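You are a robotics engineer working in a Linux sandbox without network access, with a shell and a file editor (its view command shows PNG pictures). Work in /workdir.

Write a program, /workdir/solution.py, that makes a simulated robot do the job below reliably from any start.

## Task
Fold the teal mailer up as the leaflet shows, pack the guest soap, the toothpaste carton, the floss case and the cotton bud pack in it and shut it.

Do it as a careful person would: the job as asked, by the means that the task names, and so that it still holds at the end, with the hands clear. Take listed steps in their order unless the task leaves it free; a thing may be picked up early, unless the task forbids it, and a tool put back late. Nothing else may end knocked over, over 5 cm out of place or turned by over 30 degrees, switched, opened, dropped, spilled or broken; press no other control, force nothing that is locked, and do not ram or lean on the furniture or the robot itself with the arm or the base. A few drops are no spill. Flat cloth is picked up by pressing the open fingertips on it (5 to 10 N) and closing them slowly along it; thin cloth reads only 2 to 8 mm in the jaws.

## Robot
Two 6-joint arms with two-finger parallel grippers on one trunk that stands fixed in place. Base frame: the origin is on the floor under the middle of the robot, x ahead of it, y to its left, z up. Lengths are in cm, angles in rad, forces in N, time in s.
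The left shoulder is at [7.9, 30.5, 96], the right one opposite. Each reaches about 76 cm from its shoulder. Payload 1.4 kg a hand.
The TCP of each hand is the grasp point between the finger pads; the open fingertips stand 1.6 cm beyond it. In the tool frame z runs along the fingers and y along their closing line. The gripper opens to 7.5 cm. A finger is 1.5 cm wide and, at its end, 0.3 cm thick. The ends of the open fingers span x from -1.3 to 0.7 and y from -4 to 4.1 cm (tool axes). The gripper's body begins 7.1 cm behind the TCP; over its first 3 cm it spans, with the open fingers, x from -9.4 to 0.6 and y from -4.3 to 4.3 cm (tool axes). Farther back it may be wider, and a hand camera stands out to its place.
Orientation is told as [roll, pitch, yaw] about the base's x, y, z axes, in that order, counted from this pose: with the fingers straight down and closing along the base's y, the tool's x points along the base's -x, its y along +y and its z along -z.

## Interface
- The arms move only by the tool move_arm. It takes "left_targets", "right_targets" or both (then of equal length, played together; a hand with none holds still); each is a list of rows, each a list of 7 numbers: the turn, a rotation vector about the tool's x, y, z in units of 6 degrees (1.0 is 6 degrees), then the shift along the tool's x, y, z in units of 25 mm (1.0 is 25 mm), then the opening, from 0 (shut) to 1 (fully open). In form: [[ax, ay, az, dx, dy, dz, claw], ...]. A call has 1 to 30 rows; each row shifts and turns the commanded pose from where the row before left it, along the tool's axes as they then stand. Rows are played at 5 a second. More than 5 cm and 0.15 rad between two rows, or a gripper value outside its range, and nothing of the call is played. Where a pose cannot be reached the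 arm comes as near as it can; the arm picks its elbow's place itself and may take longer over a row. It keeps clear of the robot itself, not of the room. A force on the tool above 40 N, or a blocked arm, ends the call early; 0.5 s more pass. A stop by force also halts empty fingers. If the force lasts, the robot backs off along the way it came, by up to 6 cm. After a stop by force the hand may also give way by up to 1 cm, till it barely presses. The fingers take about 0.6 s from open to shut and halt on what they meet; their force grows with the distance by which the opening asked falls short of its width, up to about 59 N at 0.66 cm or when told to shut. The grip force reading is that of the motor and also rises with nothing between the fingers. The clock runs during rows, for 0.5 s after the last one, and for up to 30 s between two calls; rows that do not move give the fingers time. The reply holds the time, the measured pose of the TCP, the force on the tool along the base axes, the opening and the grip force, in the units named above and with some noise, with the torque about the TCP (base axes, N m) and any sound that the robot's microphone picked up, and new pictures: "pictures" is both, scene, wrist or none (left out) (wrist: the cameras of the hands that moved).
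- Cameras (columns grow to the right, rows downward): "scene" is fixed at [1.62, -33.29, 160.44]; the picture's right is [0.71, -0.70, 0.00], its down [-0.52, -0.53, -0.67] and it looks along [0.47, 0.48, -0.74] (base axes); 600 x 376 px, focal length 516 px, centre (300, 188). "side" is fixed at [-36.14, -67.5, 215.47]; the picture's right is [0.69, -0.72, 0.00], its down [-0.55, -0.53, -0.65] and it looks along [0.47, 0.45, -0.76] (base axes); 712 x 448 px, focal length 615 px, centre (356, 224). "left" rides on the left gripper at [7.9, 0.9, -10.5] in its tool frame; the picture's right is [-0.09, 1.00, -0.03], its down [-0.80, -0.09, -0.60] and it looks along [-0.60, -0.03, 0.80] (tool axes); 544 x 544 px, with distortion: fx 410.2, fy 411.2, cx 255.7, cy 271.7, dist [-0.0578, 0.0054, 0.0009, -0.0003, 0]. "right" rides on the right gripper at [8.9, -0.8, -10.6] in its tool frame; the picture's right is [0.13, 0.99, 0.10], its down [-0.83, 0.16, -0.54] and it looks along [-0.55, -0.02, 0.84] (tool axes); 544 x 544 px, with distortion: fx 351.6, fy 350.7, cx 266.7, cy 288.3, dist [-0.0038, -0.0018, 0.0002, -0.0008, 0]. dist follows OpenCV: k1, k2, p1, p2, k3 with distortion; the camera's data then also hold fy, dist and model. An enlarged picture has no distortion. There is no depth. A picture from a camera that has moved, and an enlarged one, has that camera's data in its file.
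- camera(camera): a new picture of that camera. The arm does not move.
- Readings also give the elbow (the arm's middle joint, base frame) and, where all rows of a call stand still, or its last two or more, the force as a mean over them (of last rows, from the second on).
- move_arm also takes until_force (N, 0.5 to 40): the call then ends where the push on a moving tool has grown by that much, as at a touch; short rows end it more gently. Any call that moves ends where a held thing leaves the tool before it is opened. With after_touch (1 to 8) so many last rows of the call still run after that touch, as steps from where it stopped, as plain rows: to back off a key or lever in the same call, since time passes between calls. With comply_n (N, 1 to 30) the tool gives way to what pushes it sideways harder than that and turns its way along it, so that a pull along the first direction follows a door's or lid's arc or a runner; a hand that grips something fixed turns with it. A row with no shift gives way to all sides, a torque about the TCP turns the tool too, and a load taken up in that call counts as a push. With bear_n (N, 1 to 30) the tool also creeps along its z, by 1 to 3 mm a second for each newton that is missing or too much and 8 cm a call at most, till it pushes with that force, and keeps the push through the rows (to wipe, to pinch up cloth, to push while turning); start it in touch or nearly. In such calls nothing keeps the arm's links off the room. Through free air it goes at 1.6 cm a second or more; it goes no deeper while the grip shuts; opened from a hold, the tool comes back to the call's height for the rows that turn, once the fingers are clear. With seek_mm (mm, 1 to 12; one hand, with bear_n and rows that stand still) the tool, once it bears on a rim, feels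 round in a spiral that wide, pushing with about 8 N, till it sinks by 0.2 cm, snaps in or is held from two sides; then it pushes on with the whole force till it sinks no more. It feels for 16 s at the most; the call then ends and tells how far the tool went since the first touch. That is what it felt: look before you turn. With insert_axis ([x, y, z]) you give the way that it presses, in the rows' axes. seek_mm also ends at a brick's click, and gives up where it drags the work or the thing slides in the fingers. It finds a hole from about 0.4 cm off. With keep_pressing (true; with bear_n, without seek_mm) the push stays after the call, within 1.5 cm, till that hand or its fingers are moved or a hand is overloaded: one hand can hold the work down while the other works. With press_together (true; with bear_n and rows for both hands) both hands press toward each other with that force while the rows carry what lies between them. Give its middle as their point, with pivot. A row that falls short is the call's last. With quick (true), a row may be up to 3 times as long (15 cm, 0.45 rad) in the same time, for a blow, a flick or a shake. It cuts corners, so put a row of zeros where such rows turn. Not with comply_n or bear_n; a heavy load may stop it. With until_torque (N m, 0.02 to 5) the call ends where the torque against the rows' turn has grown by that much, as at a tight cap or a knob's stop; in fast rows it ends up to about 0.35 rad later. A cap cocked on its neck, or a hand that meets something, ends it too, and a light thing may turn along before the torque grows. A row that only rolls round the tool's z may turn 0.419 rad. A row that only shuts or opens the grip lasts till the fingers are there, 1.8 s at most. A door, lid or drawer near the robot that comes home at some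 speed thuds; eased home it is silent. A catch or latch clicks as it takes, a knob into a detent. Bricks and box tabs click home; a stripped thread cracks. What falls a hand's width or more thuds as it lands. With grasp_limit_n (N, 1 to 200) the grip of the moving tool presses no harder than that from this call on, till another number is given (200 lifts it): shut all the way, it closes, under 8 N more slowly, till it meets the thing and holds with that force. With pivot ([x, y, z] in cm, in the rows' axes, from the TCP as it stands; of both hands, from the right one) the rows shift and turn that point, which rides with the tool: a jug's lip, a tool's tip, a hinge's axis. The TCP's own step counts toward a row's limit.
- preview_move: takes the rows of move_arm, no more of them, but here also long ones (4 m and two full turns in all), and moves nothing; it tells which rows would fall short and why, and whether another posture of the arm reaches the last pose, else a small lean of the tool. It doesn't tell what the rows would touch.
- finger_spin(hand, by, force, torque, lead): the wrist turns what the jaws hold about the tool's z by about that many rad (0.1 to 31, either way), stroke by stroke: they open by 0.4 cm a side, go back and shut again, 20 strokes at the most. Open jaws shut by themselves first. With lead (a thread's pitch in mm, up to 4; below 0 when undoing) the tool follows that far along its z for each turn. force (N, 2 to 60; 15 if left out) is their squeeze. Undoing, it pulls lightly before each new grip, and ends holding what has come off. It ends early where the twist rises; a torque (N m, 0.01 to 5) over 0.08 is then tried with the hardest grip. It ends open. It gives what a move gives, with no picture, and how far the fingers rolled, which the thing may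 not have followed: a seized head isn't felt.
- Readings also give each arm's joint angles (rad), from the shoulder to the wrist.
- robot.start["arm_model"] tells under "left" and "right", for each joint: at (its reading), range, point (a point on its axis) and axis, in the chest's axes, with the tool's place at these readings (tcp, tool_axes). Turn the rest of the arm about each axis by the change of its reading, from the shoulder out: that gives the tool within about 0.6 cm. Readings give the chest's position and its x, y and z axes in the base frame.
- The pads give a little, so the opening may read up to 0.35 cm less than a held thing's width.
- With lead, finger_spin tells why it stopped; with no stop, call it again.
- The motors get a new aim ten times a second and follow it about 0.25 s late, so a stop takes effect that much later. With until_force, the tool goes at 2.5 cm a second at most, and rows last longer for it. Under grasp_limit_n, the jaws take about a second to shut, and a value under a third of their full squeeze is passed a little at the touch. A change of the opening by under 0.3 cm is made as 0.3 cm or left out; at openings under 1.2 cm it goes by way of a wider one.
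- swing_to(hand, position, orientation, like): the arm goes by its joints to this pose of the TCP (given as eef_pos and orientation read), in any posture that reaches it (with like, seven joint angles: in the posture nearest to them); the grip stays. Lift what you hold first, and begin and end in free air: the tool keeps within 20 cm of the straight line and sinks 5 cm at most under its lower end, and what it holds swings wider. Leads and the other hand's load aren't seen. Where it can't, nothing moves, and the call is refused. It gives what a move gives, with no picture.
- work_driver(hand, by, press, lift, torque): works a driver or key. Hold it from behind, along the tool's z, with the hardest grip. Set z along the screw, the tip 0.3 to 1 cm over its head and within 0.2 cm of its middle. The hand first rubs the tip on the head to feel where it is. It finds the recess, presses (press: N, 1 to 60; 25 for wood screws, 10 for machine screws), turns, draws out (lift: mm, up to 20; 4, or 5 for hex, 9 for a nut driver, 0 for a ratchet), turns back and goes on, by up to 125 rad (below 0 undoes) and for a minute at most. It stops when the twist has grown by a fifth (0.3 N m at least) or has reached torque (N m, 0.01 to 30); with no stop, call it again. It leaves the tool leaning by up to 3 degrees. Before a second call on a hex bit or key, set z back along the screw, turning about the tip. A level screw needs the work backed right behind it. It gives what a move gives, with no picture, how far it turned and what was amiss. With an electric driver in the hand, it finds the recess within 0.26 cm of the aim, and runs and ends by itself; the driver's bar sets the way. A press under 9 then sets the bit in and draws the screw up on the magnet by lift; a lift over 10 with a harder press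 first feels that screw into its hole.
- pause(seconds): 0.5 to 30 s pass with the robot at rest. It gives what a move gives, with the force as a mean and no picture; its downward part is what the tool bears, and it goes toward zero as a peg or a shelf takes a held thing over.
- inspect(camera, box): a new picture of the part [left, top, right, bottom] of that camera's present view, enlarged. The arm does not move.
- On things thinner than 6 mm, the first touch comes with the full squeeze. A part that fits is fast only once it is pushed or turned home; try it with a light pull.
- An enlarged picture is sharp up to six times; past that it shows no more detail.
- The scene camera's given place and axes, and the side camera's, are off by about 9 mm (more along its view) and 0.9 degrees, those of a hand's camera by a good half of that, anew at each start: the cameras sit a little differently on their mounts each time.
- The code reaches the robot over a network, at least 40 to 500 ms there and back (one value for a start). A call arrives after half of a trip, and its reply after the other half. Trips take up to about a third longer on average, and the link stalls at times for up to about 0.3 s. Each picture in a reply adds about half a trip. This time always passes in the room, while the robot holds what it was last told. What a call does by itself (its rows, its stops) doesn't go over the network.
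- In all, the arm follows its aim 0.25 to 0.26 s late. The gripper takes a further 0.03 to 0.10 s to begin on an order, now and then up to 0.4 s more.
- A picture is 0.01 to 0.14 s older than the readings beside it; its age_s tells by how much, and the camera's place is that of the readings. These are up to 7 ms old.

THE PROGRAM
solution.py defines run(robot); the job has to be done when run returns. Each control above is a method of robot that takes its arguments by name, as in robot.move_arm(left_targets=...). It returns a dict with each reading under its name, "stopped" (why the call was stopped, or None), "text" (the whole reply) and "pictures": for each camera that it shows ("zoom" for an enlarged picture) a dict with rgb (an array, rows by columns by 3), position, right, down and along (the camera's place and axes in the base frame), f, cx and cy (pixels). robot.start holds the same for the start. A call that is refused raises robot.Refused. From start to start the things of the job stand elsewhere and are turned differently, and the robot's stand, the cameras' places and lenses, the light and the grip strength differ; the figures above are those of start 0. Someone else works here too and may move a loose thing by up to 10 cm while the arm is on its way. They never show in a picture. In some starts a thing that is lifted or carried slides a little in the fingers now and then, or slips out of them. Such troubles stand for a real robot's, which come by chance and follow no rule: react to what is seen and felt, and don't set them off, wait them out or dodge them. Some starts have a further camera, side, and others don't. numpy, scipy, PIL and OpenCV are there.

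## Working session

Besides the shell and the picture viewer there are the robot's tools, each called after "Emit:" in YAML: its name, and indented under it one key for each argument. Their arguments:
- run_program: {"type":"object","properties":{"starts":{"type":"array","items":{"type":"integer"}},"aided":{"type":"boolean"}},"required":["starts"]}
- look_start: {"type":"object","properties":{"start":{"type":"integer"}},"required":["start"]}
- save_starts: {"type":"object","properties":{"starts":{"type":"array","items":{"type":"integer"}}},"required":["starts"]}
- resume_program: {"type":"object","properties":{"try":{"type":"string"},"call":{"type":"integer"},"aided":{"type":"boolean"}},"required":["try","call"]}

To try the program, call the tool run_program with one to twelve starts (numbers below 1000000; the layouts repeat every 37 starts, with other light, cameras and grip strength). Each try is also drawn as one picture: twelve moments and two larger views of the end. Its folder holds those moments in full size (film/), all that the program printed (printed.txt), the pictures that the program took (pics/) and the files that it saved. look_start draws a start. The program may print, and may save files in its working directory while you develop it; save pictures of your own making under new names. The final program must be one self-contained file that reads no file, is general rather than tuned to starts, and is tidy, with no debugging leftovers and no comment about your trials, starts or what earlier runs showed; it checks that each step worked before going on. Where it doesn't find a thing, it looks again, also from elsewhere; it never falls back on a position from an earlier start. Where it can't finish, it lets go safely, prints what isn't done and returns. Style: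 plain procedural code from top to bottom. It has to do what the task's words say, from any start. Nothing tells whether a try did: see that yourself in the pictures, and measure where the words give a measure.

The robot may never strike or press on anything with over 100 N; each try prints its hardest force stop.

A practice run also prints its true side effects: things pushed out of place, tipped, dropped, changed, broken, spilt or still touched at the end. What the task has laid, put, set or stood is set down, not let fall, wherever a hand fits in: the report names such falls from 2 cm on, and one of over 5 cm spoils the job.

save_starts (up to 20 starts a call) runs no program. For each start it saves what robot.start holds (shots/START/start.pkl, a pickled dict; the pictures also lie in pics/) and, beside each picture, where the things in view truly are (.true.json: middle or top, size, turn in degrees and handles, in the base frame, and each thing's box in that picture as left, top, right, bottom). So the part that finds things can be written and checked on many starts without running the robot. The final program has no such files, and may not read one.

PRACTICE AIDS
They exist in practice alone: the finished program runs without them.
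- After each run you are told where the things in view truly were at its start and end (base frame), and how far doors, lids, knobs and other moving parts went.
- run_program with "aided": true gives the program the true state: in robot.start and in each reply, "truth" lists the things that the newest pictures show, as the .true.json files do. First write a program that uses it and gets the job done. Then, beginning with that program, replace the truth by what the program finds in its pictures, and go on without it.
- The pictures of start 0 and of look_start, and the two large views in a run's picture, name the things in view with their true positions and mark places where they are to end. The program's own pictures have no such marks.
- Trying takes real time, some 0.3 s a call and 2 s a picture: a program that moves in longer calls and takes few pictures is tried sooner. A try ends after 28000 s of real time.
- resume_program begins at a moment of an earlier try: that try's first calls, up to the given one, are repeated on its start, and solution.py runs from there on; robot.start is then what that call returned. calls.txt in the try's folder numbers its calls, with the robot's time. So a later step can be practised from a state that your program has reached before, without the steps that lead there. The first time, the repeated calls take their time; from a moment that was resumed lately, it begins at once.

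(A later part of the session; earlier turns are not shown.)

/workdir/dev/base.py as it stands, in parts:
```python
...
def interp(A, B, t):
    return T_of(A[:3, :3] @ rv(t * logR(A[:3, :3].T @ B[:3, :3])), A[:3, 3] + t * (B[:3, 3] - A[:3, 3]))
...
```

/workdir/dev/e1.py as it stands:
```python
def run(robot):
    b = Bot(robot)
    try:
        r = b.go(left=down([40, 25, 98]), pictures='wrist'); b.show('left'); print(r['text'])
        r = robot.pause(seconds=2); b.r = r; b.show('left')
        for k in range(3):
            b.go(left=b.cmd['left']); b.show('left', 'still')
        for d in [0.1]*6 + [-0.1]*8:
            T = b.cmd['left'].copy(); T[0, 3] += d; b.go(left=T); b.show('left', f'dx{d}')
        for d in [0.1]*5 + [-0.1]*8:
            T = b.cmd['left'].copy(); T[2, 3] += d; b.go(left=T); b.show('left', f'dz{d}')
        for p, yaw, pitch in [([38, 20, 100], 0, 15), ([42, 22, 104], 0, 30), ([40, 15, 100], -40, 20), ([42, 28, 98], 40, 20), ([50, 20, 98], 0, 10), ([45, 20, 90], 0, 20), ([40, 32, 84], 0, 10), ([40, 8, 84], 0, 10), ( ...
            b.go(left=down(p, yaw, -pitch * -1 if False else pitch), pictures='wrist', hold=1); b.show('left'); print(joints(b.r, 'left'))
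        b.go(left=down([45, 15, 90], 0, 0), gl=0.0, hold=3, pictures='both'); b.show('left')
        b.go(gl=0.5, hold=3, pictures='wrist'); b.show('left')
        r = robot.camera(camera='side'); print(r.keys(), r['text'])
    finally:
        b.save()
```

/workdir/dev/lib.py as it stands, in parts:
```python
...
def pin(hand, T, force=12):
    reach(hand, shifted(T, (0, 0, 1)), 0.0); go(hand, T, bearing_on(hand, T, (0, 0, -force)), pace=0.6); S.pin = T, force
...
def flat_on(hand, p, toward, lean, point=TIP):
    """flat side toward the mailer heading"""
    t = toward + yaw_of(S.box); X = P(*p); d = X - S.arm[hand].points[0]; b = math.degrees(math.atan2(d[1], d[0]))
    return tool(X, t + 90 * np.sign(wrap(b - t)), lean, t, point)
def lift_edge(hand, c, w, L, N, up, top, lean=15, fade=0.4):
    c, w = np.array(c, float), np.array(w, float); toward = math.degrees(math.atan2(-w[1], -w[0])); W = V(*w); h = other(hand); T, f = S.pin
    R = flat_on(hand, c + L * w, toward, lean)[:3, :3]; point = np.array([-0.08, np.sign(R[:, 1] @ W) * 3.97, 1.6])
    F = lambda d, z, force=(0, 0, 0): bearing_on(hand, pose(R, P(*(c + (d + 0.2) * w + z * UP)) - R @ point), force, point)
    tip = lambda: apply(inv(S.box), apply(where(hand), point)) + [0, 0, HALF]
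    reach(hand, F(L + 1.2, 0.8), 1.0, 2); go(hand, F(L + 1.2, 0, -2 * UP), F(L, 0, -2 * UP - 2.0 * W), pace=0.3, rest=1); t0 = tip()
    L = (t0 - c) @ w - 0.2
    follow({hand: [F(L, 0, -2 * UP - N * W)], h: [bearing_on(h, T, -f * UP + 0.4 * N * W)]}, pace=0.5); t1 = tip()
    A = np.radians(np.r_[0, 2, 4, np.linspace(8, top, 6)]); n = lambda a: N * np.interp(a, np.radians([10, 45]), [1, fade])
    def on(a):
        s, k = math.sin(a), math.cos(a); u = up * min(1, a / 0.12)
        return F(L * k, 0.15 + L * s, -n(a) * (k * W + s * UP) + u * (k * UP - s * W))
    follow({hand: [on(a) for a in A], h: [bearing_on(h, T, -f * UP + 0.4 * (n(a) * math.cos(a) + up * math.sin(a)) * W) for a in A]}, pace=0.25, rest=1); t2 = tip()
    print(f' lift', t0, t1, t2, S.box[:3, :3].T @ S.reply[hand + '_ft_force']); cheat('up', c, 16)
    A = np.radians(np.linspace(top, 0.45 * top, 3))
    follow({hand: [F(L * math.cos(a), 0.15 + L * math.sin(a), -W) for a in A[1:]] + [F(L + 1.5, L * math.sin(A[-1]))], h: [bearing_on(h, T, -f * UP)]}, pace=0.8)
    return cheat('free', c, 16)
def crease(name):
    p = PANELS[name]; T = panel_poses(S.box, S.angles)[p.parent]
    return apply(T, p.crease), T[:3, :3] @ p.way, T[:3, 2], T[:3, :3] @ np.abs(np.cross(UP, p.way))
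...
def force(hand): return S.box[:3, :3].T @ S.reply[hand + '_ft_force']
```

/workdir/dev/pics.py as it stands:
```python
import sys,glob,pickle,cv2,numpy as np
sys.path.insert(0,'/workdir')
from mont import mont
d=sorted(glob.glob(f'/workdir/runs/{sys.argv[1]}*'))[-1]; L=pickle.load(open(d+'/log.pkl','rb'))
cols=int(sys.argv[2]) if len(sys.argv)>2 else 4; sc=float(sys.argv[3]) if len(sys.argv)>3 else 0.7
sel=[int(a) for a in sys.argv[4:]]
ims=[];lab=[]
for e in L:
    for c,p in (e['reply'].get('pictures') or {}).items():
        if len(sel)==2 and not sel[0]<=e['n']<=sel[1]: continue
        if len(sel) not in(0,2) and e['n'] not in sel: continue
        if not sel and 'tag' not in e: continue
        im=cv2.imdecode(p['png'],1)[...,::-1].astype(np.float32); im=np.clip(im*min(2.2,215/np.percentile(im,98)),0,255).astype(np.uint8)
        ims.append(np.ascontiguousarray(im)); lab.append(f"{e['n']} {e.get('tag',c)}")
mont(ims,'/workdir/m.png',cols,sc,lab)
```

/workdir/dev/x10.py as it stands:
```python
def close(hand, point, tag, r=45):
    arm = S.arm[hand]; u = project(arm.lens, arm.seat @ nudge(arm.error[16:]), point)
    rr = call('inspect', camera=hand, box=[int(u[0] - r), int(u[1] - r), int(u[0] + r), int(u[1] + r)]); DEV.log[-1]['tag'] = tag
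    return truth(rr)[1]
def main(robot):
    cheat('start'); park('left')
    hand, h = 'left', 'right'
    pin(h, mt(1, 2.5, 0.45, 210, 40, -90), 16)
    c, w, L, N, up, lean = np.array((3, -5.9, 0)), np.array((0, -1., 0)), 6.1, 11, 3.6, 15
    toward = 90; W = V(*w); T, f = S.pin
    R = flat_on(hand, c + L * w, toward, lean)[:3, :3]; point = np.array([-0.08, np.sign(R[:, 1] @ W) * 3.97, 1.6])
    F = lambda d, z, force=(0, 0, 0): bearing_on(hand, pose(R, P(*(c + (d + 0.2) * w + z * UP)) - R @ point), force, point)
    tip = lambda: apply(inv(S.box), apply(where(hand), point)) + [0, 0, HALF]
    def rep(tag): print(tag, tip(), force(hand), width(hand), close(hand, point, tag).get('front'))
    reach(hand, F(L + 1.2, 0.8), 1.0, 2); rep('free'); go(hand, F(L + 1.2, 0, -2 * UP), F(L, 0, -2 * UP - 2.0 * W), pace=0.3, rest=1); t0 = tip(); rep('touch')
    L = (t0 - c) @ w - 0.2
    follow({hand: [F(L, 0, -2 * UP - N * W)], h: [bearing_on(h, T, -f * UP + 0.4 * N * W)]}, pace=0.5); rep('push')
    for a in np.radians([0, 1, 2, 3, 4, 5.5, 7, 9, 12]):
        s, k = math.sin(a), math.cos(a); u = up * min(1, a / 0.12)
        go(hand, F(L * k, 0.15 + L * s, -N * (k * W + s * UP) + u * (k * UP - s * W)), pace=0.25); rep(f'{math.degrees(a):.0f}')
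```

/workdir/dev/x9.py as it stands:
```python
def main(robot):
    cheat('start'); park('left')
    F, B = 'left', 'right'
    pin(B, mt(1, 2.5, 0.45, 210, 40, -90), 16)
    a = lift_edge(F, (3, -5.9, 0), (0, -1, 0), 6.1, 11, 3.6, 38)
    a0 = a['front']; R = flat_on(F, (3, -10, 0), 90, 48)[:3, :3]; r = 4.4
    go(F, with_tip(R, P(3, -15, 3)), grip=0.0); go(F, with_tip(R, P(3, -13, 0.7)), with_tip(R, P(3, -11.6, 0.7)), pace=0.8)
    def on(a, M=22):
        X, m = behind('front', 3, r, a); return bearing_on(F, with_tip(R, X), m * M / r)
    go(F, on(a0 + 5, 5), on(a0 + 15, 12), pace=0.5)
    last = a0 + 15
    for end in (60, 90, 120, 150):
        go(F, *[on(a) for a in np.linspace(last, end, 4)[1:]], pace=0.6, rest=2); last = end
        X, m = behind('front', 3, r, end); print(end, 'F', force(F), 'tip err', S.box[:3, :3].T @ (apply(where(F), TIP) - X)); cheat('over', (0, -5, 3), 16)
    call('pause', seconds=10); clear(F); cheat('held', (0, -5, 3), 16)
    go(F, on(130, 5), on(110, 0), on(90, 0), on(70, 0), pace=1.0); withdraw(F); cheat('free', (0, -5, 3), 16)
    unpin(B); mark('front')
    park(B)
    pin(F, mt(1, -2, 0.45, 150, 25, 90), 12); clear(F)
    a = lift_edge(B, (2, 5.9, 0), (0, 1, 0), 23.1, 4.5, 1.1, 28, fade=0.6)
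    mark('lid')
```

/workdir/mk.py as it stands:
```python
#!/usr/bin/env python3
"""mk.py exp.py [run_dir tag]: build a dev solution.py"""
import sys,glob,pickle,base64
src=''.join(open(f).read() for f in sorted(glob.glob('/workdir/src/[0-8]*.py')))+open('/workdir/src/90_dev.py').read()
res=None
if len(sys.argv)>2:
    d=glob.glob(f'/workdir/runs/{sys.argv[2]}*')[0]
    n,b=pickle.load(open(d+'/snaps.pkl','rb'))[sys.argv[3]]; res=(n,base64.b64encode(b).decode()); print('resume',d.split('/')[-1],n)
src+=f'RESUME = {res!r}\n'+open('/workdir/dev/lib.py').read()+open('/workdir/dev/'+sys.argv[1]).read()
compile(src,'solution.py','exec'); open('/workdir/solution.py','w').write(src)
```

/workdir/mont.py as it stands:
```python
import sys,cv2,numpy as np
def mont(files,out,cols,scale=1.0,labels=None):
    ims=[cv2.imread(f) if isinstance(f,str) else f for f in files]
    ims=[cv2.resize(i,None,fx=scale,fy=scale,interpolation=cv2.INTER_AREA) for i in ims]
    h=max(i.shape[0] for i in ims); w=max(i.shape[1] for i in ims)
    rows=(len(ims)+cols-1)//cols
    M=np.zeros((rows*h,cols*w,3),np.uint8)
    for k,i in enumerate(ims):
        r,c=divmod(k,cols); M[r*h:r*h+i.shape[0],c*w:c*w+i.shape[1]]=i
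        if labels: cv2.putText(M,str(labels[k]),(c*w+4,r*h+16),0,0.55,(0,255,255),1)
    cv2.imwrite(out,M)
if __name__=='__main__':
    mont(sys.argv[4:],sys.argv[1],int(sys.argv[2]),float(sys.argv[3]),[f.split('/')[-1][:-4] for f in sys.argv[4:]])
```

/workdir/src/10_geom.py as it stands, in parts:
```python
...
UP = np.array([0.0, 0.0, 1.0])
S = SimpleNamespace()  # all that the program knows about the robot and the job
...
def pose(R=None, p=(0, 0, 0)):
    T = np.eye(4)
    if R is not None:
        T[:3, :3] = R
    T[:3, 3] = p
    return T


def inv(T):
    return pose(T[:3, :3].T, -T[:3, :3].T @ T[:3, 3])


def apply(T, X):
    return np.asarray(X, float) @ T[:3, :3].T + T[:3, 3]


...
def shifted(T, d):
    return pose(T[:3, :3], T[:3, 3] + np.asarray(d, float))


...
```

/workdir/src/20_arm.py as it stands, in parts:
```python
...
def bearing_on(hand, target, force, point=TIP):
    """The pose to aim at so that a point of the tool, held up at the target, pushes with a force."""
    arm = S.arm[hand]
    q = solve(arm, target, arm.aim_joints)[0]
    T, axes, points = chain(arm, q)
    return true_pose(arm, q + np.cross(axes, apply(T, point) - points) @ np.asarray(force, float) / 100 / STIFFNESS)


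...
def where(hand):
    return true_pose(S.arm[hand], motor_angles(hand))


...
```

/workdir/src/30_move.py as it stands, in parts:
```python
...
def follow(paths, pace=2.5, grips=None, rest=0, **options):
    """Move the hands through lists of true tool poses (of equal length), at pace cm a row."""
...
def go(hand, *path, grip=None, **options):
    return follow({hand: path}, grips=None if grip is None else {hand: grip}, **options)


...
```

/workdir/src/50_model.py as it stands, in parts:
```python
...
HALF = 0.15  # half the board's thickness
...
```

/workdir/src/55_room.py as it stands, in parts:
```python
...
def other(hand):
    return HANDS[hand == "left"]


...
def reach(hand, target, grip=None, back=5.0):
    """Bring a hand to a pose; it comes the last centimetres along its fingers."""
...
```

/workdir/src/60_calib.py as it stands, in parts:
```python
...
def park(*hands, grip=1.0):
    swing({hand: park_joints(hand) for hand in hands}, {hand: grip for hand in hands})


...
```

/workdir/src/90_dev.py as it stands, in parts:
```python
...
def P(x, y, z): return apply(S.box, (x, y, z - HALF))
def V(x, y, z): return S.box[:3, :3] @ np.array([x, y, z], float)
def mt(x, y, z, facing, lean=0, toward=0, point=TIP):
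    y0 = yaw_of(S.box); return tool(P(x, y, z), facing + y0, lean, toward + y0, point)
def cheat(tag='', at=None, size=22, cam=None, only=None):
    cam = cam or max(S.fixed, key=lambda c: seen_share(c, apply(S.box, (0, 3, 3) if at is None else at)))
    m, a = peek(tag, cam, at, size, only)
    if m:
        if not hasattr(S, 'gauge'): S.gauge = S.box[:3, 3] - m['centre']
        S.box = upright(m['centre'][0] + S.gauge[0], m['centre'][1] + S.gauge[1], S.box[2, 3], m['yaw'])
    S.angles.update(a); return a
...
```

Emit:
resume_program:
  try: "018_start12"
  call: 68
  aided: true

```text
start 12: the program ran to its end; ended at 152 s after 30 calls; force stops 0; side effects: kit box is still touched; kit box front is still touched; picture: runs/021_start12/film.png
truly, at the start (base frame, cm): teal mailer middle [43.4, -0.2, 73.6], turned -156.0 degrees; guest soap middle [31.8, -34.0, 74.5], turned 145.0 degrees; teal mailer inside top [43.6, -0.6, 73.8], turned -156.0 degrees; toothpaste carton middle [44.9, 27.2, 74.5], turned 177.0 degrees; floss case middle [40.2, -30.4, 74.3], turned -172.0 degrees; cotton bud pack middle [28.5, 38.1, 74.4], turned 172.0 degrees; teal mailer right front ear middle [28.3, 2.8, 73.6], turned to -0.0 degrees (shut 90.0, open 0.0); teal mailer front wall middle [39.8, 8.0, 73.6], turned to 0.0 degrees (shut 90.0, open 0.0); teal mailer right back ear middle [35.4, -13.3, 73.6], turned to 0.0 degrees (shut 90.0, open 0.0); teal mailer right wall top middle [28.0, -6.9, 73.6], turned to 0.0 degrees (shut 90.0, open 0.0); teal mailer right outer wall middle [31.1, -5.6, 73.6], turned to -0.0 degrees (shut 90.0, open 0.0); teal mailer right inner wall middle [25.0, -8.3, 73.6], turned to 0.0 degrees (shut 90.0, open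 0.0); teal mailer right lid wing middle [40.1, -21.1, 73.6], turned to 0.0 degrees (shut 90.0, open 0.0); teal mailer back wall middle [47.0, -8.4, 73.6], turned to -0.0 degrees (shut 90.0, open 0.0); teal mailer left front ear middle [51.4, 13.0, 73.6], turned to -0.0 degrees (shut 90.0, open 0.0); teal mailer lid middle [50.5, -16.4, 73.6], turned to -0.0 degrees (shut 90.0, open 0.0)
truly, at the end (base frame, cm): teal mailer middle [40.6, 6.2, 73.6], turned -174.0 degrees; guest soap middle [31.8, -34.0, 74.5], turned 145.0 degrees; teal mailer inside top [40.6, 5.8, 73.8], turned -174.0 degrees; toothpaste carton middle [44.9, 27.2, 74.5], turned 177.0 degrees; floss case middle [40.2, -30.4, 74.3], turned -172.0 degrees; cotton bud pack middle [28.5, 38.1, 74.4], turned 172.0 degrees; teal mailer front wall middle [39.6, 15.1, 74.0], turned to 7.4 degrees (shut 90.0, open 0.0); teal mailer back wall middle [41.5, -2.7, 73.6], turned to 0.0 degrees (shut 90.0, open 0.0); teal mailer right front ear middle [27.1, 13.6, 74.0], turned to 0.0 degrees (shut 90.0, open 0.0); teal mailer right back ear middle [29.0, -3.9, 73.6], turned to 0.0 degrees (shut 90.0, open 0.0); teal mailer right outer wall middle [27.2, 4.7, 73.6], turned to 0.0 degrees (shut 90.0, open 0.0); teal mailer lid middle [42.5, -11.4, 73.6], turned to -0.0 degrees (shut 90.0, open 0.0); teal mailer left back ear middle [54.1, -1.2, 73.6], turned to 0.0 degrees (shut 90.0, open 0.0); teal mailer left outer wall middle [53.9, 7.7, 73.6], turned to 0.0 degrees (shut 90.0, open 0.0); teal mailer left front ear middle [52.1, 16.4, 74.0], turned to 0.0 degrees (shut 90.0, open 0.0); teal mailer right wall top middle [23.9, 4.4, 73.6], turned to -0.0 degrees (shut 90.0, open 0.0)
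truly, parts that move: teal mailer right front ear turns from 90 (shut) to 0 (open) degrees: -0 at the start, -0 to -0 on the way, 0 at the end; teal mailer front wall turns from 90 (shut) to 0 (open) degrees: 0 at the start, 0 to 7.4 on the way, 7.4 at the end; teal mailer right back ear turns from 90 (shut) to 0 (open) degrees: 0 at the start, 0 to 0 on the way, 0 at the end; teal mailer right wall top turns from 90 (shut) to 0 (open) degrees: 0 at the start, 0 to 0 on the way, -0 at the end; teal mailer right outer wall turns from 90 (shut) to 0 (open) degrees: -0 at the start, -0 to -0 on the way, 0 at the end; teal mailer right inner wall turns from 90 (shut) to 0 (open) degrees: 0 at the start, 0 to 0 on the way, 0 at the end; teal mailer right lid wing turns from 90 (shut) to 0 (open) degrees: 0 at the start, 0 to 0 on the way, 0 at the end; teal mailer back wall turns from 90 (shut) to 0 (open) degrees: -0 at the start, -0 to -0 on the way, 0 at the end
[69] start ([40.5, 6.6, 73.6], -174.0, 0) {}
free [  2.84 -13.44   1.11] [0.43 0.26 1.1 ] 7.51 0.0
touch [  3.01 -12.25   0.17] [-0.75 -1.43  1.2 ] 7.51 0.0
push [  3.06 -11.98   0.23] [ -1.45 -10.     2.4 ] 7.51 0.0
0 [  3.07 -11.98   0.24] [ 0.17 -8.87  1.5 ] 7.51 0.0
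1 [  3.07 -11.99   0.24] [ 0.29 -8.68  0.1 ] 7.51 0.0
2 [  3.08 -11.98   0.23] [-0.74 -9.88  0.2 ] 7.51 0.0
3 [  3.08 -11.98   0.24] [  0.5  -10.51  -1.7 ] 7.51 0.1
4 [  3.08 -11.99   0.28] [ 0.02 -9.35 -0.6 ] 7.51 0.6
6 [  3.06 -11.98   0.49] [ 1.14 -9.27 -1.5 ] 7.51 2.5
7 [  3.21 -11.57   0.83] [ 0.35 -9.09 -1.4 ] 7.51 5.1
9 [  3.21 -11.55   0.89] [ 0.96 -9.05 -2.  ] 7.51 5.9
12 [  3.2  -11.51   1.08] [ -2.22 -10.63  -2.  ] 7.51 7.4
```

```bash
cd /workdir && python3 dev/pics.py 021 6 0.6 72 200
```

```text
(no output)
```

View /workdir/m.png

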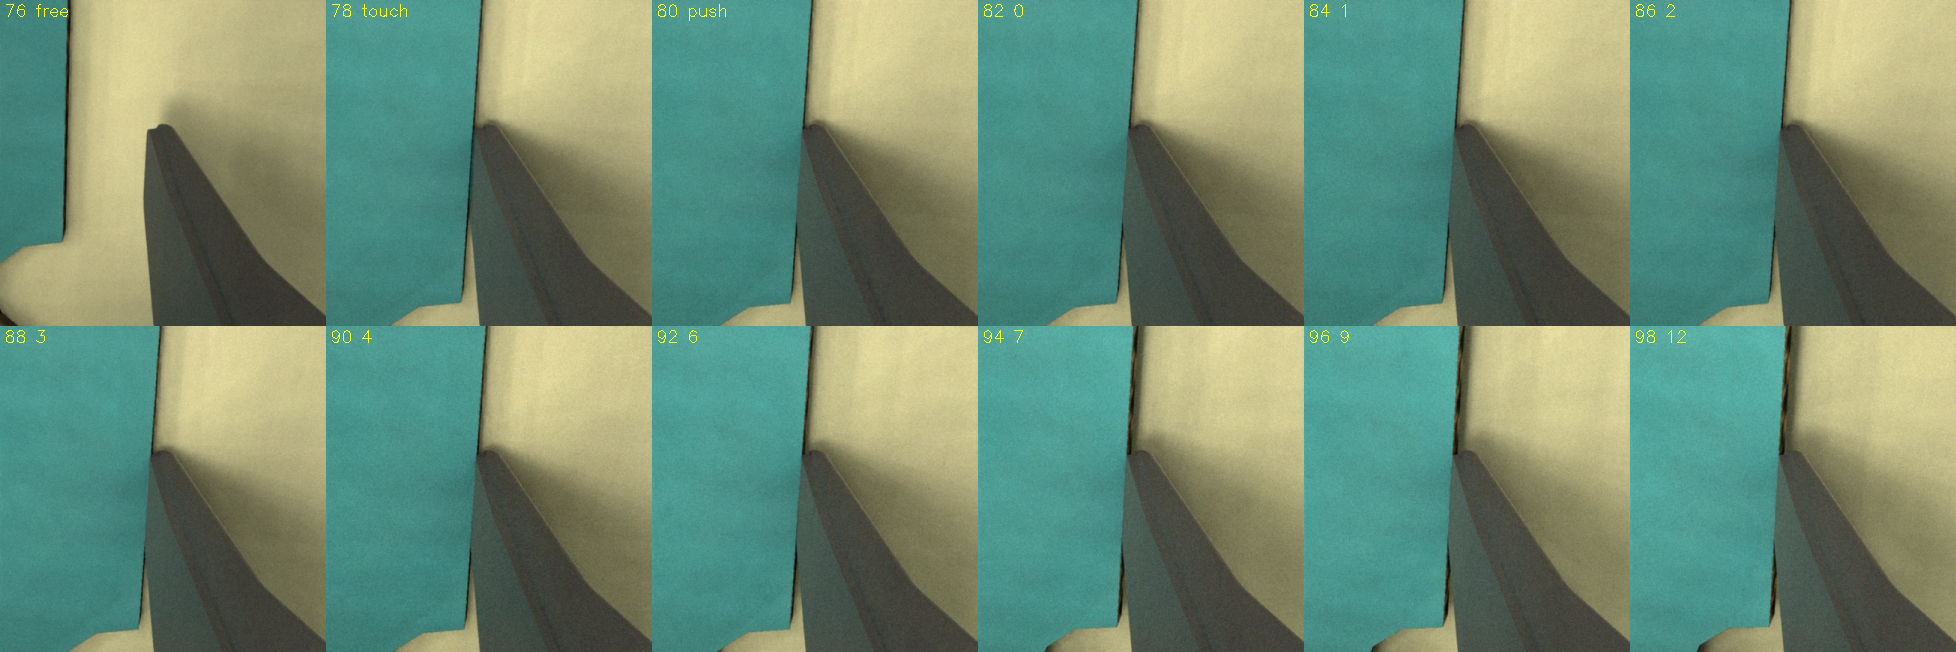

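```bash
cd /workdir && cat > dev/x11.py <<'EOF'
def trial(hand, c, w, L, N, up, lean, pace, down=2.0, top=10, grip=1.0):
    c, w = np.array(c, float), np.array(w, float); toward = math.degrees(math.atan2(-w[1], -w[0])); W = V(*w); h = other(hand); T, f = S.pin
    R = flat_on(hand, c + L * w, toward, lean)[:3, :3]; point = np.array([-0.08, np.sign(R[:, 1] @ W) * 3.97 * grip, 1.6])
    F = lambda d, z, force=(0, 0, 0): bearing_on(hand, pose(R, P(*(c + (d + 0.2) * w + z * UP)) - R @ point), force, point)
    tip = lambda: apply(inv(S.box), apply(where(hand), point)) + [0, 0, HALF]
    go(hand, F(L + 1.5, 1.5), F(L + 1.0, 0, -down * UP), pace=1, grip=grip); go(hand, F(L, 0, -down * UP - 2.0 * W), pace=0.3, rest=1); t0 = tip()
    L = (t0 - c) @ w - 0.2
    follow({hand: [F(L, 0, -down * UP - N * W)], h: [bearing_on(h, T, -f * UP + 0.5 * N * W)]}, pace=0.5); t1 = tip()
    A = np.radians(np.r_[0, 2, 4, 7, top])
    def on(a):
        s, k = math.sin(a), math.cos(a); u = up * min(1, a / 0.12)
        return F(L * k, 0.15 + L * s, -N * (k * W + s * UP) + u * (k * UP - s * W))
    go(hand, *[on(a) for a in A], pace=pace, rest=1); t2 = tip()
    ok = (t1 - t2) @ w < 1.2
    print(f'lean {lean} N {N} pace {pace} down {down}', 'OK ' if ok else 'slip', t0[1:], t1[1:], t2[1:])
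    follow({hand: [F(L, 0.6 if ok else 3, -0.5 * N * W), F(L + 1.5, 1.5)], h: [bearing_on(h, T, -f * UP)]}, pace=1)
    if ok: S.box = shifted(S.box, V(0, 1, 0) * ((t0 - c) @ w - 6.4) * w[1] * 0.7)
    return ok
def main(robot):
    cheat('start'); park('left')
    pin('right', mt(3, 2.5, 0.45, 210, 40, -90), 20)
    reach('left', flat_on('left', (3, -10, 3), 90, 10), 1.0)
    for rep in range(2):
        for lean in (-6, 3, 15, 35):
            for pace in (0.3, 0.08):
                for N in (6, 9):
                    trial('left', (3 + rep, -5.9, 0), (0, -1, 0), 6.1, N, 3.6, lean, pace)
        cheat()
EOF
./mk.py x11.py 018 A
```

```text
resume 018_start12 68
```

Emit:
resume_program:
  try: "018_start12"
  call: 68
  aided: true

```text
start 12: the program ran to its end; ended at 536 s after 178 calls; force stops 0; side effects: kit box is still touched; picture: runs/022_start12/film.png
truly, at the start (base frame, cm): teal mailer middle [43.4, -0.2, 73.6], turned -156.0 degrees; guest soap middle [31.8, -34.0, 74.5], turned 145.0 degrees; teal mailer inside top [43.6, -0.6, 73.8], turned -156.0 degrees; toothpaste carton middle [44.9, 27.2, 74.5], turned 177.0 degrees; floss case middle [40.2, -30.4, 74.3], turned -172.0 degrees; cotton bud pack middle [28.5, 38.1, 74.4], turned 172.0 degrees; teal mailer right front ear middle [28.3, 2.8, 73.6], turned to -0.0 degrees (shut 90.0, open 0.0); teal mailer front wall middle [39.8, 8.0, 73.6], turned to 0.0 degrees (shut 90.0, open 0.0); teal mailer right back ear middle [35.4, -13.3, 73.6], turned to 0.0 degrees (shut 90.0, open 0.0); teal mailer right wall top middle [28.0, -6.9, 73.6], turned to 0.0 degrees (shut 90.0, open 0.0); teal mailer right outer wall middle [31.1, -5.6, 73.6], turned to -0.0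 degrees (shut 90.0, open 0.0); teal mailer right inner wall middle [25.0, -8.3, 73.6], turned to 0.0 degrees (shut 90.0, open 0.0); teal mailer right lid wing middle [40.1, -21.1, 73.6], turned to 0.0 degrees (shut 90.0, open 0.0); teal mailer back wall middle [47.0, -8.4, 73.6], turned to -0.0 degrees (shut 90.0, open 0.0); teal mailer left front ear middle [51.4, 13.0, 73.6], turned to -0.0 degrees (shut 90.0, open 0.0); teal mailer lid middle [50.5, -16.4, 73.6], turned to -0.0 degrees (shut 90.0, open 0.0)
truly, at the end (base frame, cm): teal mailer middle [40.5, 6.5, 73.6], turned -174.0 degrees; guest soap middle [31.8, -34.0, 74.5], turned 145.0 degrees; teal mailer inside top [40.6, 6.1, 73.8], turned -174.0 degrees; toothpaste carton middle [44.9, 27.2, 74.5], turned 177.0 degrees; floss case middle [40.2, -30.4, 74.3], turned -172.0 degrees; cotton bud pack middle [28.5, 38.1, 74.4], turned 172.0 degrees; teal mailer back wall middle [41.4, -2.4, 73.6], turned to 0.0 degrees (shut 90.0, open 0.0); teal mailer front wall middle [39.7, 15.4, 73.6], turned to 0.0 degrees (shut 90.0, open 0.0); teal mailer right front ear middle [27.1, 14.1, 73.6], turned to 0.0 degrees (shut 90.0, open 0.0); teal mailer right back ear middle [28.8, -3.4, 73.6], turned to 0.0 degrees (shut 90.0, open 0.0); teal mailer right outer wall middle [27.2, 5.3, 73.6], turned to 0.0 degrees (shut 90.0, open 0.0); teal mailer right wall top middle [23.8, 4.9, 73.6], turned to -0.0 degrees (shut 90.0, open 0.0); teal mailer lid middle [42.2, -11.1, 73.6], turned to -0.0 degrees (shut 90.0, open 0.0); teal mailer left back ear middle [53.9, -1.0, 73.6], turned to 0.0 degrees (shut 90.0, open 0.0); teal mailer right lid wing middle [30.8, -12.3, 73.6], turned to 0.0 degrees (shut 90.0, open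 0.0); teal mailer left outer wall middle [53.9, 7.8, 73.6], turned to 0.0 degrees (shut 90.0, open 0.0)
truly, parts that move: teal mailer right front ear turns from 90 (shut) to 0 (open) degrees: -0 at the start, -0 to -0 on the way, 0 at the end; teal mailer front wall turns from 90 (shut) to 0 (open) degrees: 0 at the start, 0 to 9.4 on the way, 0 at the end; teal mailer right back ear turns from 90 (shut) to 0 (open) degrees: 0 at the start, 0 to 0 on the way, 0 at the end; teal mailer right wall top turns from 90 (shut) to 0 (open) degrees: 0 at the start, 0 to 0 on the way, -0 at the end; teal mailer right outer wall turns from 90 (shut) to 0 (open) degrees: -0 at the start, -0 to -0 on the way, 0 at the end; teal mailer right inner wall turns from 90 (shut) to 0 (open) degrees: 0 at the start, 0 to 0 on the way, 0 at the end; teal mailer right lid wing turns from 90 (shut) to 0 (open) degrees: 0 at the start, 0 to 0 on the way, 0 at the end; teal mailer back wall turns from 90 (shut) to 0 (open) degrees: -0 at the start, -0 to -0 on the way, 0 at the end
down 2.0 slip [-13.38   1.42] [-11.53   0.68] [-10.01   1.43]
lean -6 N 9 pace 0.08 down 2.0 slip [-12.68   1.25] [-9.34  0.44] [-7.61  1.23]
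lean 3 N 6 pace 0.3 down 2.0 slip [-12.57   0.11] [-12.11   0.15] [-9.5   1.37]
lean 3 N 9 pace 0.3 down 2.0 OK  [-12.22   0.13] [-12.03   0.1 ] [-11.95   0.95]
lean 3 N 6 pace 0.08 down 2.0 OK  [-12.27   0.14] [-12.16   0.11] [-12.08   1.  ]
lean 3 N 9 pace 0.08 down 2.0 OK  [-12.3    0.12] [-12.06   0.12] [-12.     1.02]
lean 15 N 6 pace 0.3 down 2.0 OK  [-12.34   0.18] [-12.25   0.2 ] [-12.12   1.14]
lean 15 N 9 pace 0.3 down 2.0 OK  [-12.28   0.19] [-12.1    0.18] [-11.98   1.12]
lean 15 N 6 pace 0.08 down 2.0 OK  [-12.31   0.19] [-12.2   0.2] [-12.1    1.13]
lean 15 N 9 pace 0.08 down 2.0 OK  [-12.32   0.2 ] [-12.08   0.21] [-12.02   1.  ]
lean 35 N 6 pace 0.3 down 2.0 slip [-12.34   0.21] [-12.24   0.26] [-9.53  2.67]
lean 35 N 9 pace 0.3 down 2.0 slip [-12.33   0.22] [-12.16   0.26] [-8.78  2.65]
lean 35 N 6 pace 0.08 down 2.0 slip [-12.33   0.23] [-12.24   0.24] [-9.22  2.75]
lean 35 N 9 pace 0.08 down 2.0 slip [-12.31   0.22] [-12.18   0.27] [-8.16  3.34]
[160]  ([40.5, 6.6, 73.6], -175.0, 0) {}
lean -6 N 6 pace 0.3 down 2.0 OK  [-12.41   1.23] [-9.2   0.41] [-8.71  1.46]
lean -6 N 9 pace 0.3 down 2.0 slip [-12.52   1.25] [-8.74  0.45] [-7.52  1.26]
lean -6 N 6 pace 0.08 down 2.0 OK  [-13.09   1.38] [-9.94  0.41] [-9.6   1.46]
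lean -6 N 9 pace 0.08 down 2.0 OK  [-12.97   1.31] [-8.27  0.43] [-7.61  1.38]
lean 3 N 6 pace 0.3 down 2.0 slip [-12.13   0.15] [-10.96   0.14] [-9.26  1.16]
lean 3 N 9 pace 0.3 down 2.0 OK  [-11.85   0.14] [-10.85   0.15] [-10.84   0.96]
lean 3 N 6 pace 0.08 down 2.0 OK  [-11.86   0.12] [-11.24   0.14] [-11.18   1.  ]
lean 3 N 9 pace 0.08 down 2.0 OK  [-11.7    0.15] [-11.44   0.13] [-11.41   0.92]
lean 15 N 6 pace 0.3 down 2.0 OK  [-12.12   0.19] [-11.99   0.22] [-11.94   1.02]
lean 15 N 9 pace 0.3 down 2.0 OK  [-12.23   0.18] [-12.     0.19] [-11.97   1.11]
lean 15 N 6 pace 0.08 down 2.0 OK  [-12.29   0.18] [-12.16   0.2 ] [-12.06   1.06]
lean 15 N 9 pace 0.08 down 2.0 OK  [-12.31   0.18] [-12.06   0.2 ] [-12.05   0.95]
lean 35 N 6 pace 0.3 down 2.0 slip [-12.35   0.21] [-12.23   0.26] [-9.58  2.47]
lean 35 N 9 pace 0.3 down 2.0 OK  [-12.32   0.21] [-12.16   0.25] [-12.1    1.09]
lean 35 N 6 pace 0.08 down 2.0 slip [-12.32   0.22] [-12.23   0.25] [-9.49  2.53]
lean 35 N 9 pace 0.08 down 2.0 slip [-12.33   0.2 ] [-12.15   0.27] [-8.41  3.07]
[246]  ([40.5, 6.5, 73.6], -174.0, 0) {}
```

```bash
cd /workdir && python3 - <<'EOF'
s=open('dev/lib.py').read()
a=s.index('def lift_edge'); b=s.index('def crease')
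s=s[:a]+'''def lift_edge(hand, c, w, L, N, up, top, lean=11, fade=0.7):
    c, w = np.array(c, float), np.array(w, float); toward = math.degrees(math.atan2(-w[1], -w[0])); W = V(*w); h = other(hand); T, f = S.pin
    R = flat_on(hand, c + L * w, toward, lean)[:3, :3]; point = np.array([-0.08, np.sign(R[:, 1] @ W) * 3.97, 1.6])
    F = lambda d, z, force=(0, 0, 0): bearing_on(hand, pose(R, P(*(c + (d + 0.2) * w + z * UP)) - R @ point), force, point)
    tip = lambda: apply(inv(S.box), apply(where(hand), point)) + [0, 0, HALF]
    reach(hand, F(L + 1.2, 0.8), 1.0, 2); go(hand, F(L + 1.2, 0, -3 * UP), F(L, 0, -3 * UP - 3.0 * W), pace=0.3, rest=1); t0 = tip()
    L = (t0 - c) @ w - 0.2
    follow({hand: [F(L, 0, -3 * UP - N * W)], h: [bearing_on(h, T, -f * UP + 0.5 * N * W)]}, pace=0.5); t1 = tip()
    A = np.radians(np.r_[0, 2, 4, np.linspace(8, top, 6)]); n = lambda a: N * np.interp(a, np.radians([15, 45]), [1, fade])
    def on(a):
        s, k = math.sin(a), math.cos(a); u = up * min(1, a / 0.12)
        return F(L * k, 0.15 + L * s, -n(a) * (k * W + s * UP) + u * (k * UP - s * W))
    go(hand, *[on(a) for a in A[:4]], pace=0.15); t2 = tip()
    go(hand, *[on(a) for a in A[4:]], pace=0.3, rest=1); t3 = tip()
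    print(f' lift', t0, t1, t2, t3, force(hand)); cheat('up', c, 16)
    A = np.radians(np.linspace(top, 0.45 * top, 3))
    follow({hand: [F(L * math.cos(a), 0.15 + L * math.sin(a), -W) for a in A[1:]] + [F(L + 1.5, L * math.sin(A[-1]))], h: [bearing_on(h, T, -f * UP)]}, pace=0.8)
    return cheat('free', c, 16)
'''+s[b:]
open('dev/lib.py','w').write(s)
s=open('dev/x9.py').read()
s=s.replace("pin(B, mt(1, 2.5, 0.45, 210, 40, -90), 16)","pin(B, mt(3, 2.5, 0.45, 210, 40, -90), 20)").replace("    a = lift_edge(F, (3, -5.9, 0), (0, -1, 0), 6.1, 11, 3.6, 38)","    for k in range(3):\n        a = lift_edge(F, (3, -5.9, 0), (0, -1, 0), 6.1, 9, 3.6, 38)\n        if a['front'] > 8: break")
s=s.replace("    a = lift_edge(B, (2, 5.9, 0), (0, 1, 0), 23.1, 4.5, 1.1, 28, fade=0.6)","    for k in range(3):\n        a = lift_edge(B, (2, 5.9, 0), (0, 1, 0), 23.1, 7, 1.1, 28)\n        if a['back'] > 3: break").replace("150, 25, 90), 12)","150, 25, 90), 16)")
open('dev/x9.py','w').write(s)
EOF
./mk.py x9.py 018 A
```

```text
resume 018_start12 68
```

Emit:
resume_program:
  try: "018_start12"
  call: 68
  aided: true

```text
start 12: the program ran to its end; ended at 304 s after 81 calls; force stops 0; side effects: kit box is still touched; picture: runs/023_start12/film.png
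truly, at the start (base frame, cm): teal mailer middle [43.4, -0.2, 73.6], turned -156.0 degrees; guest soap middle [31.8, -34.0, 74.5], turned 145.0 degrees; teal mailer inside top [43.6, -0.6, 73.8], turned -156.0 degrees; toothpaste carton middle [44.9, 27.2, 74.5], turned 177.0 degrees; floss case middle [40.2, -30.4, 74.3], turned -172.0 degrees; cotton bud pack middle [28.5, 38.1, 74.4], turned 172.0 degrees; teal mailer right front ear middle [28.3, 2.8, 73.6], turned to -0.0 degrees (shut 90.0, open 0.0); teal mailer front wall middle [39.8, 8.0, 73.6], turned to 0.0 degrees (shut 90.0, open 0.0); teal mailer right back ear middle [35.4, -13.3, 73.6], turned to 0.0 degrees (shut 90.0, open 0.0); teal mailer right wall top middle [28.0, -6.9, 73.6], turned to 0.0 degrees (shut 90.0, open 0.0); teal mailer right outer wall middle [31.1, -5.6, 73.6], turned to -0.0 degrees (shut 90.0, open 0.0); teal mailer right inner wall middle [25.0, -8.3, 73.6], turned to 0.0 degrees (shut 90.0, open 0.0); teal mailer right lid wing middle [40.1, -21.1, 73.6], turned to 0.0 degrees (shut 90.0, open 0.0); teal mailer back wall middle [47.0, -8.4, 73.6], turned to -0.0 degrees (shut 90.0, open 0.0); teal mailer left front ear middle [51.4, 13.0, 73.6], turned to -0.0 degrees (shut 90.0, open 0.0); teal mailer lid middle [50.5, -16.4, 73.6], turned to -0.0 degrees (shut 90.0, open 0.0)
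truly, at the end (base frame, cm): teal mailer middle [40.5, 6.6, 73.6], turned -174.0 degrees; guest soap middle [31.8, -34.0, 74.5], turned 145.0 degrees; teal mailer inside top [40.5, 6.2, 73.8], turned -174.0 degrees; toothpaste carton middle [44.9, 27.2, 74.5], turned 177.0 degrees; floss case middle [40.2, -30.4, 74.3], turned -172.0 degrees; cotton bud pack middle [28.5, 38.1, 74.4], turned 172.0 degrees; teal mailer front wall middle [39.6, 15.4, 73.6], turned to 0.0 degrees (shut 90.0, open 0.0); teal mailer tuck flap middle [43.0, -19.5, 74.5], turned to 1.0 degrees (shut 90.0, open 0.0); teal mailer lid middle [42.2, -11.1, 73.9], turned to 3.2 degrees (shut 90.0, open 0.0); teal mailer back wall middle [41.3, -2.4, 73.6], turned to -0.0 degrees (shut 90.0, open 0.0); teal mailer right outer wall middle [27.1, 5.3, 73.6], turned to 0.0 degrees (shut 90.0, open 0.0); teal mailer right front ear middle [27.1, 14.1, 73.6], turned to 0.0 degrees (shut 90.0, open 0.0); teal mailer left outer wall middle [53.8, 7.9, 73.6], turned to 0.0 degrees (shut 90.0, open 0.0); teal mailer right lid wing middle [30.8, -12.3, 74.0], turned to -0.1 degrees (shut 90.0, open 0.0); teal mailer left front ear middle [52.2, 16.6, 73.6], turned to 0.0 degrees (shut 90.0, open 0.0); teal mailer right wall top middle [23.8, 4.9, 73.6], turned to -0.0 degrees (shut 90.0, open 0.0)
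truly, parts that move: teal mailer right front ear turns from 90 (shut) to 0 (open) degrees: -0 at the start, -0 to -0 on the way, 0 at the end; teal mailer front wall turns from 90 (shut) to 0 (open) degrees: 0 at the start, 0 to 5.7 on the way, 0 at the end; teal mailer right back ear turns from 90 (shut) to 0 (open) degrees: 0 at the start, 0 to 0 on the way, 0 at the end; teal mailer right wall top turns from 90 (shut) to 0 (open) degrees: 0 at the start, 0 to 0 on the way, -0 at the end; teal mailer right outer wall turns from 90 (shut) to 0 (open) degrees: -0 at the start, -0 to -0 on the way, 0 at the end; teal mailer right inner wall turns from 90 (shut) to 0 (open) degrees: 0 at the start, 0 to 0 on the way, -0 at the end; teal mailer right lid wing turns from 90 (shut) to 0 (open) degrees: 0 at the start, -0.1 to 0 on the way, -0.1 at the end; teal mailer back wall turns from 90 (shut) to 0 (open) degrees: -0 at the start, -0 to 13.8 on the way, -0 at the end
[69] start ([40.5, 6.6, 73.6], -174.0, 0) {}
 lift [  2.94 -12.2    0.18] [  2.98 -12.01   0.18] [  2.97 -11.98   0.8 ] [ 2.03 -6.84  3.99] [ 0.26 -0.43 -0.2 ]
[80] up ([40.5, 6.6, 73.6], -174.0, 0) {}
[82] free ([40.5, 6.6, 73.6], -174.0, 0) {}
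 lift [  3.01 -12.37   0.17] [  3.05 -12.03   0.16] [  3.06 -11.97   0.79] [ 2.1  -7.03  3.95] [-0.25 -0.48  0.2 ]
[89] up ([40.5, 6.6, 73.6], -174.0, 0) {}
[91] free ([40.5, 6.6, 73.6], -174.0, 0) {}
 lift [  2.91 -12.3    0.15] [  2.95 -12.02   0.16] [  2.93 -11.99   0.71] [ 2.07 -6.93  3.93] [ 1.13  0.18 -1.1 ]
[98] up ([40.5, 6.6, 73.6], -174.0, 0) {}
[100] free ([40.5, 6.6, 73.6], -174.0, 0) {}
60 F [-0.48 -0.75 -0.3 ] tip err [0.17 1.48 1.32]
[105] over ([40.5, 6.6, 73.6], -174.0, 0) {}
90 F [-0.2   0.02 -0.4 ] tip err [0.26 1.39 0.69]
[107] over ([40.5, 6.6, 73.6], -174.0, 0) {}
120 F [-0.82 -0.12  0.3 ] tip err [ 0.32  0.64 -0.07]
[109] over ([40.5, 6.6, 73.6], -174.0, 0) {}
150 F [1.72 0.12 0.6 ] tip err [ 0.37 -0.17 -1.1 ]
[111] over ([40.5, 6.6, 73.6], -174.0, 0) {}
    l body-front 4.3 mate 7.6 room 0.74
[113] held ([40.5, 6.6, 73.6], -174.0, 0) {}
[116] free ([40.5, 6.6, 73.6], -174.0, 0) {}
== front: call 118 t=221.6
    l body-front 6.6 mate 46.8 room 1.08
 lift [ 2.1  29.12  0.16] [ 2.11 28.95  0.13] [ 2.12 28.74  3.07] [ 2.2  23.73 10.42] [ 0.52 -0.76 -1.  ]
[129] up ([40.5, 6.6, 73.6], -174.0, 0) {}
[131] free ([40.5, 6.6, 73.6], -174.0, 0) {}
 lift [ 2.2  29.11  0.15] [ 2.21 28.92  0.13] [ 2.19 28.73  3.24] [ 2.21 26.26 10.57] [1.93 4.02 0.9 ]
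[138] up ([40.5, 6.6, 73.6], -174.0, 0) {'flap': 5.3, 'lid': 16.8, 'back': 13.8}
[140] free ([40.5, 6.6, 73.6], -174.0, 0) {}
 lift [ 2.44 29.07  0.14] [ 2.46 28.86  0.17] [ 2.46 28.61  3.27] [ 2.46 25.97 10.69] [-0.65  4.29  0.8 ]
[147] up ([40.5, 6.6, 73.6], -174.0, 0) {'flap': 5.0, 'lid': 19.3, 'back': 13.0}
[149] free ([40.5, 6.6, 73.6], -174.0, 0) {'lid': 3.2}
== lid: call 149 t=303.5
```

```bash
cd /workdir && sed -e 's/210, 40, -90), 16)/210, 40, -90), 22)/; s/mt(1, 2.5/mt(3, 2.5/; s/6.1, 11, 3.6, 15/6.1, 9, 3.6, 11/; s/\[0, 1, 2, 3, 4, 5.5, 7, 9, 12\]/[2, 5, 8, 11, 14, 17, 20, 23, 26, 30, 34, 38]/; s/point, tag, r=45/point, tag, r=30/' dev/x10.py > dev/x12.py && ./mk.py x12.py 018 A
```

```text
resume 018_start12 68
```

Emit:
resume_program:
  try: "018_start12"
  call: 68
  aided: true

```text
start 12: the program ran to its end; ended at 157 s after 36 calls; force stops 0; side effects: kit box is still touched; picture: runs/024_start12/film.png
truly, at the start (base frame, cm): teal mailer middle [43.4, -0.2, 73.6], turned -156.0 degrees; guest soap middle [31.8, -34.0, 74.5], turned 145.0 degrees; teal mailer inside top [43.6, -0.6, 73.8], turned -156.0 degrees; toothpaste carton middle [44.9, 27.2, 74.5], turned 177.0 degrees; floss case middle [40.2, -30.4, 74.3], turned -172.0 degrees; cotton bud pack middle [28.5, 38.1, 74.4], turned 172.0 degrees; teal mailer right front ear middle [28.3, 2.8, 73.6], turned to -0.0 degrees (shut 90.0, open 0.0); teal mailer front wall middle [39.8, 8.0, 73.6], turned to 0.0 degrees (shut 90.0, open 0.0); teal mailer right back ear middle [35.4, -13.3, 73.6], turned to 0.0 degrees (shut 90.0, open 0.0); teal mailer right wall top middle [28.0, -6.9, 73.6], turned to 0.0 degrees (shut 90.0, open 0.0); teal mailer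 right outer wall middle [31.1, -5.6, 73.6], turned to -0.0 degrees (shut 90.0, open 0.0); teal mailer right inner wall middle [25.0, -8.3, 73.6], turned to 0.0 degrees (shut 90.0, open 0.0); teal mailer right lid wing middle [40.1, -21.1, 73.6], turned to 0.0 degrees (shut 90.0, open 0.0); teal mailer back wall middle [47.0, -8.4, 73.6], turned to -0.0 degrees (shut 90.0, open 0.0); teal mailer left front ear middle [51.4, 13.0, 73.6], turned to -0.0 degrees (shut 90.0, open 0.0); teal mailer lid middle [50.5, -16.4, 73.6], turned to -0.0 degrees (shut 90.0, open 0.0)
truly, at the end (base frame, cm): teal mailer middle [40.5, 6.6, 73.6], turned -174.0 degrees; guest soap middle [31.8, -34.0, 74.5], turned 145.0 degrees; teal mailer inside top [40.5, 6.2, 73.8], turned -174.0 degrees; toothpaste carton middle [44.9, 27.2, 74.5], turned 177.0 degrees; floss case middle [40.2, -30.4, 74.3], turned -172.0 degrees; cotton bud pack middle [28.5, 38.1, 74.4], turned 172.0 degrees; teal mailer back wall middle [41.4, -2.3, 73.6], turned to 0.0 degrees (shut 90.0, open 0.0); teal mailer front wall middle [39.7, 15.5, 73.6], turned to 0.0 degrees (shut 90.0, open 0.0); teal mailer right back ear middle [28.8, -3.4, 73.6], turned to 0.0 degrees (shut 90.0, open 0.0); teal mailer right outer wall middle [27.2, 5.3, 73.6], turned to 0.0 degrees (shut 90.0, open 0.0); teal mailer right front ear middle [27.1, 14.1, 73.6], turned to 0.0 degrees (shut 90.0, open 0.0); teal mailer right wall top middle [23.8, 5.0, 73.6], turned to -0.0 degrees (shut 90.0, open 0.0); teal mailer lid middle [42.2, -11.1, 73.6], turned to -0.0 degrees (shut 90.0, open 0.0); teal mailer left back ear middle [53.9, -1.0, 73.6], turned to 0.0 degrees (shut 90.0, open 0.0); teal mailer right lid wing middle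 [30.8, -12.3, 73.6], turned to 0.0 degrees (shut 90.0, open 0.0); teal mailer left outer wall middle [53.8, 7.9, 73.6], turned to 0.0 degrees (shut 90.0, open 0.0)
truly, parts that move: teal mailer right front ear turns from 90 (shut) to 0 (open) degrees: -0 at the start, -0 to -0 on the way, 0 at the end; teal mailer front wall turns from 90 (shut) to 0 (open) degrees: 0 at the start, 0 to 12.8 on the way, 0 at the end; teal mailer right back ear turns from 90 (shut) to 0 (open) degrees: 0 at the start, 0 to 0 on the way, 0 at the end; teal mailer right wall top turns from 90 (shut) to 0 (open) degrees: 0 at the start, 0 to 0 on the way, -0 at the end; teal mailer right outer wall turns from 90 (shut) to 0 (open) degrees: -0 at the start, -0 to -0 on the way, 0 at the end; teal mailer right inner wall turns from 90 (shut) to 0 (open) degrees: 0 at the start, 0 to 0 on the way, 0 at the end; teal mailer right lid wing turns from 90 (shut) to 0 (open) degrees: 0 at the start, 0 to 0 on the way, 0 at the end; teal mailer back wall turns from 90 (shut) to 0 (open) degrees: -0 at the start, -0 to -0 on the way, 0 at the end
[69] start ([40.5, 6.6, 73.6], -174.0, 0) {}
free [  2.82 -13.51   1.05] [0.13 0.29 1.1 ] 7.51 0.0
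touch [  2.9  -12.24   0.16] [-0.18 -1.69  0.9 ] 7.51 -0.0
push [  2.91 -12.03   0.2 ] [-1.64 -6.97  1.3 ] 7.51 0.0
2 [  2.94 -12.03   0.19] [-0.22 -7.82 -0.4 ] 7.51 0.0
5 [  2.94 -12.02   0.51] [-0.62 -6.87 -1.6 ] 7.51 2.9
8 [  2.93 -11.99   0.8 ] [-0.07 -9.24 -2.2 ] 7.51 5.3
11 [  2.92 -11.94   1.01] [ 1.   -9.66 -1.2 ] 7.51 7.5
14 [  2.92 -11.91   1.17] [ 0.36 -8.99 -1.5 ] 7.51 9.2
17 [  2.94 -11.89   1.39] [-0.32 -8.81 -1.7 ] 7.51 11.1
20 [  2.95 -11.85   1.56] [ -0.35 -10.02  -3.1 ] 7.51 12.8
23 [ 2.73 -7.97  2.28] [-0.63  2.58 -1.1 ] 7.51 0.0
26 [ 2.1  -6.73  3.16] [-0.7   0.07 -0.9 ] 7.51 0.0
30 [ 1.96 -6.54  3.43] [ 0.93 -0.7  -0.3 ] 7.51 0.0
34 [ 1.81 -6.33  3.71] [-1.71 -0.02 -1.  ] 7.51 0.0
38 [ 1.96 -6.02  3.93] [ 0.1  -0.92 -2.1 ] 7.51 0.0
```

```bash
cd /workdir && python3 dev/pics.py 024 7 0.5 77 200
```

```text
(no output)
```

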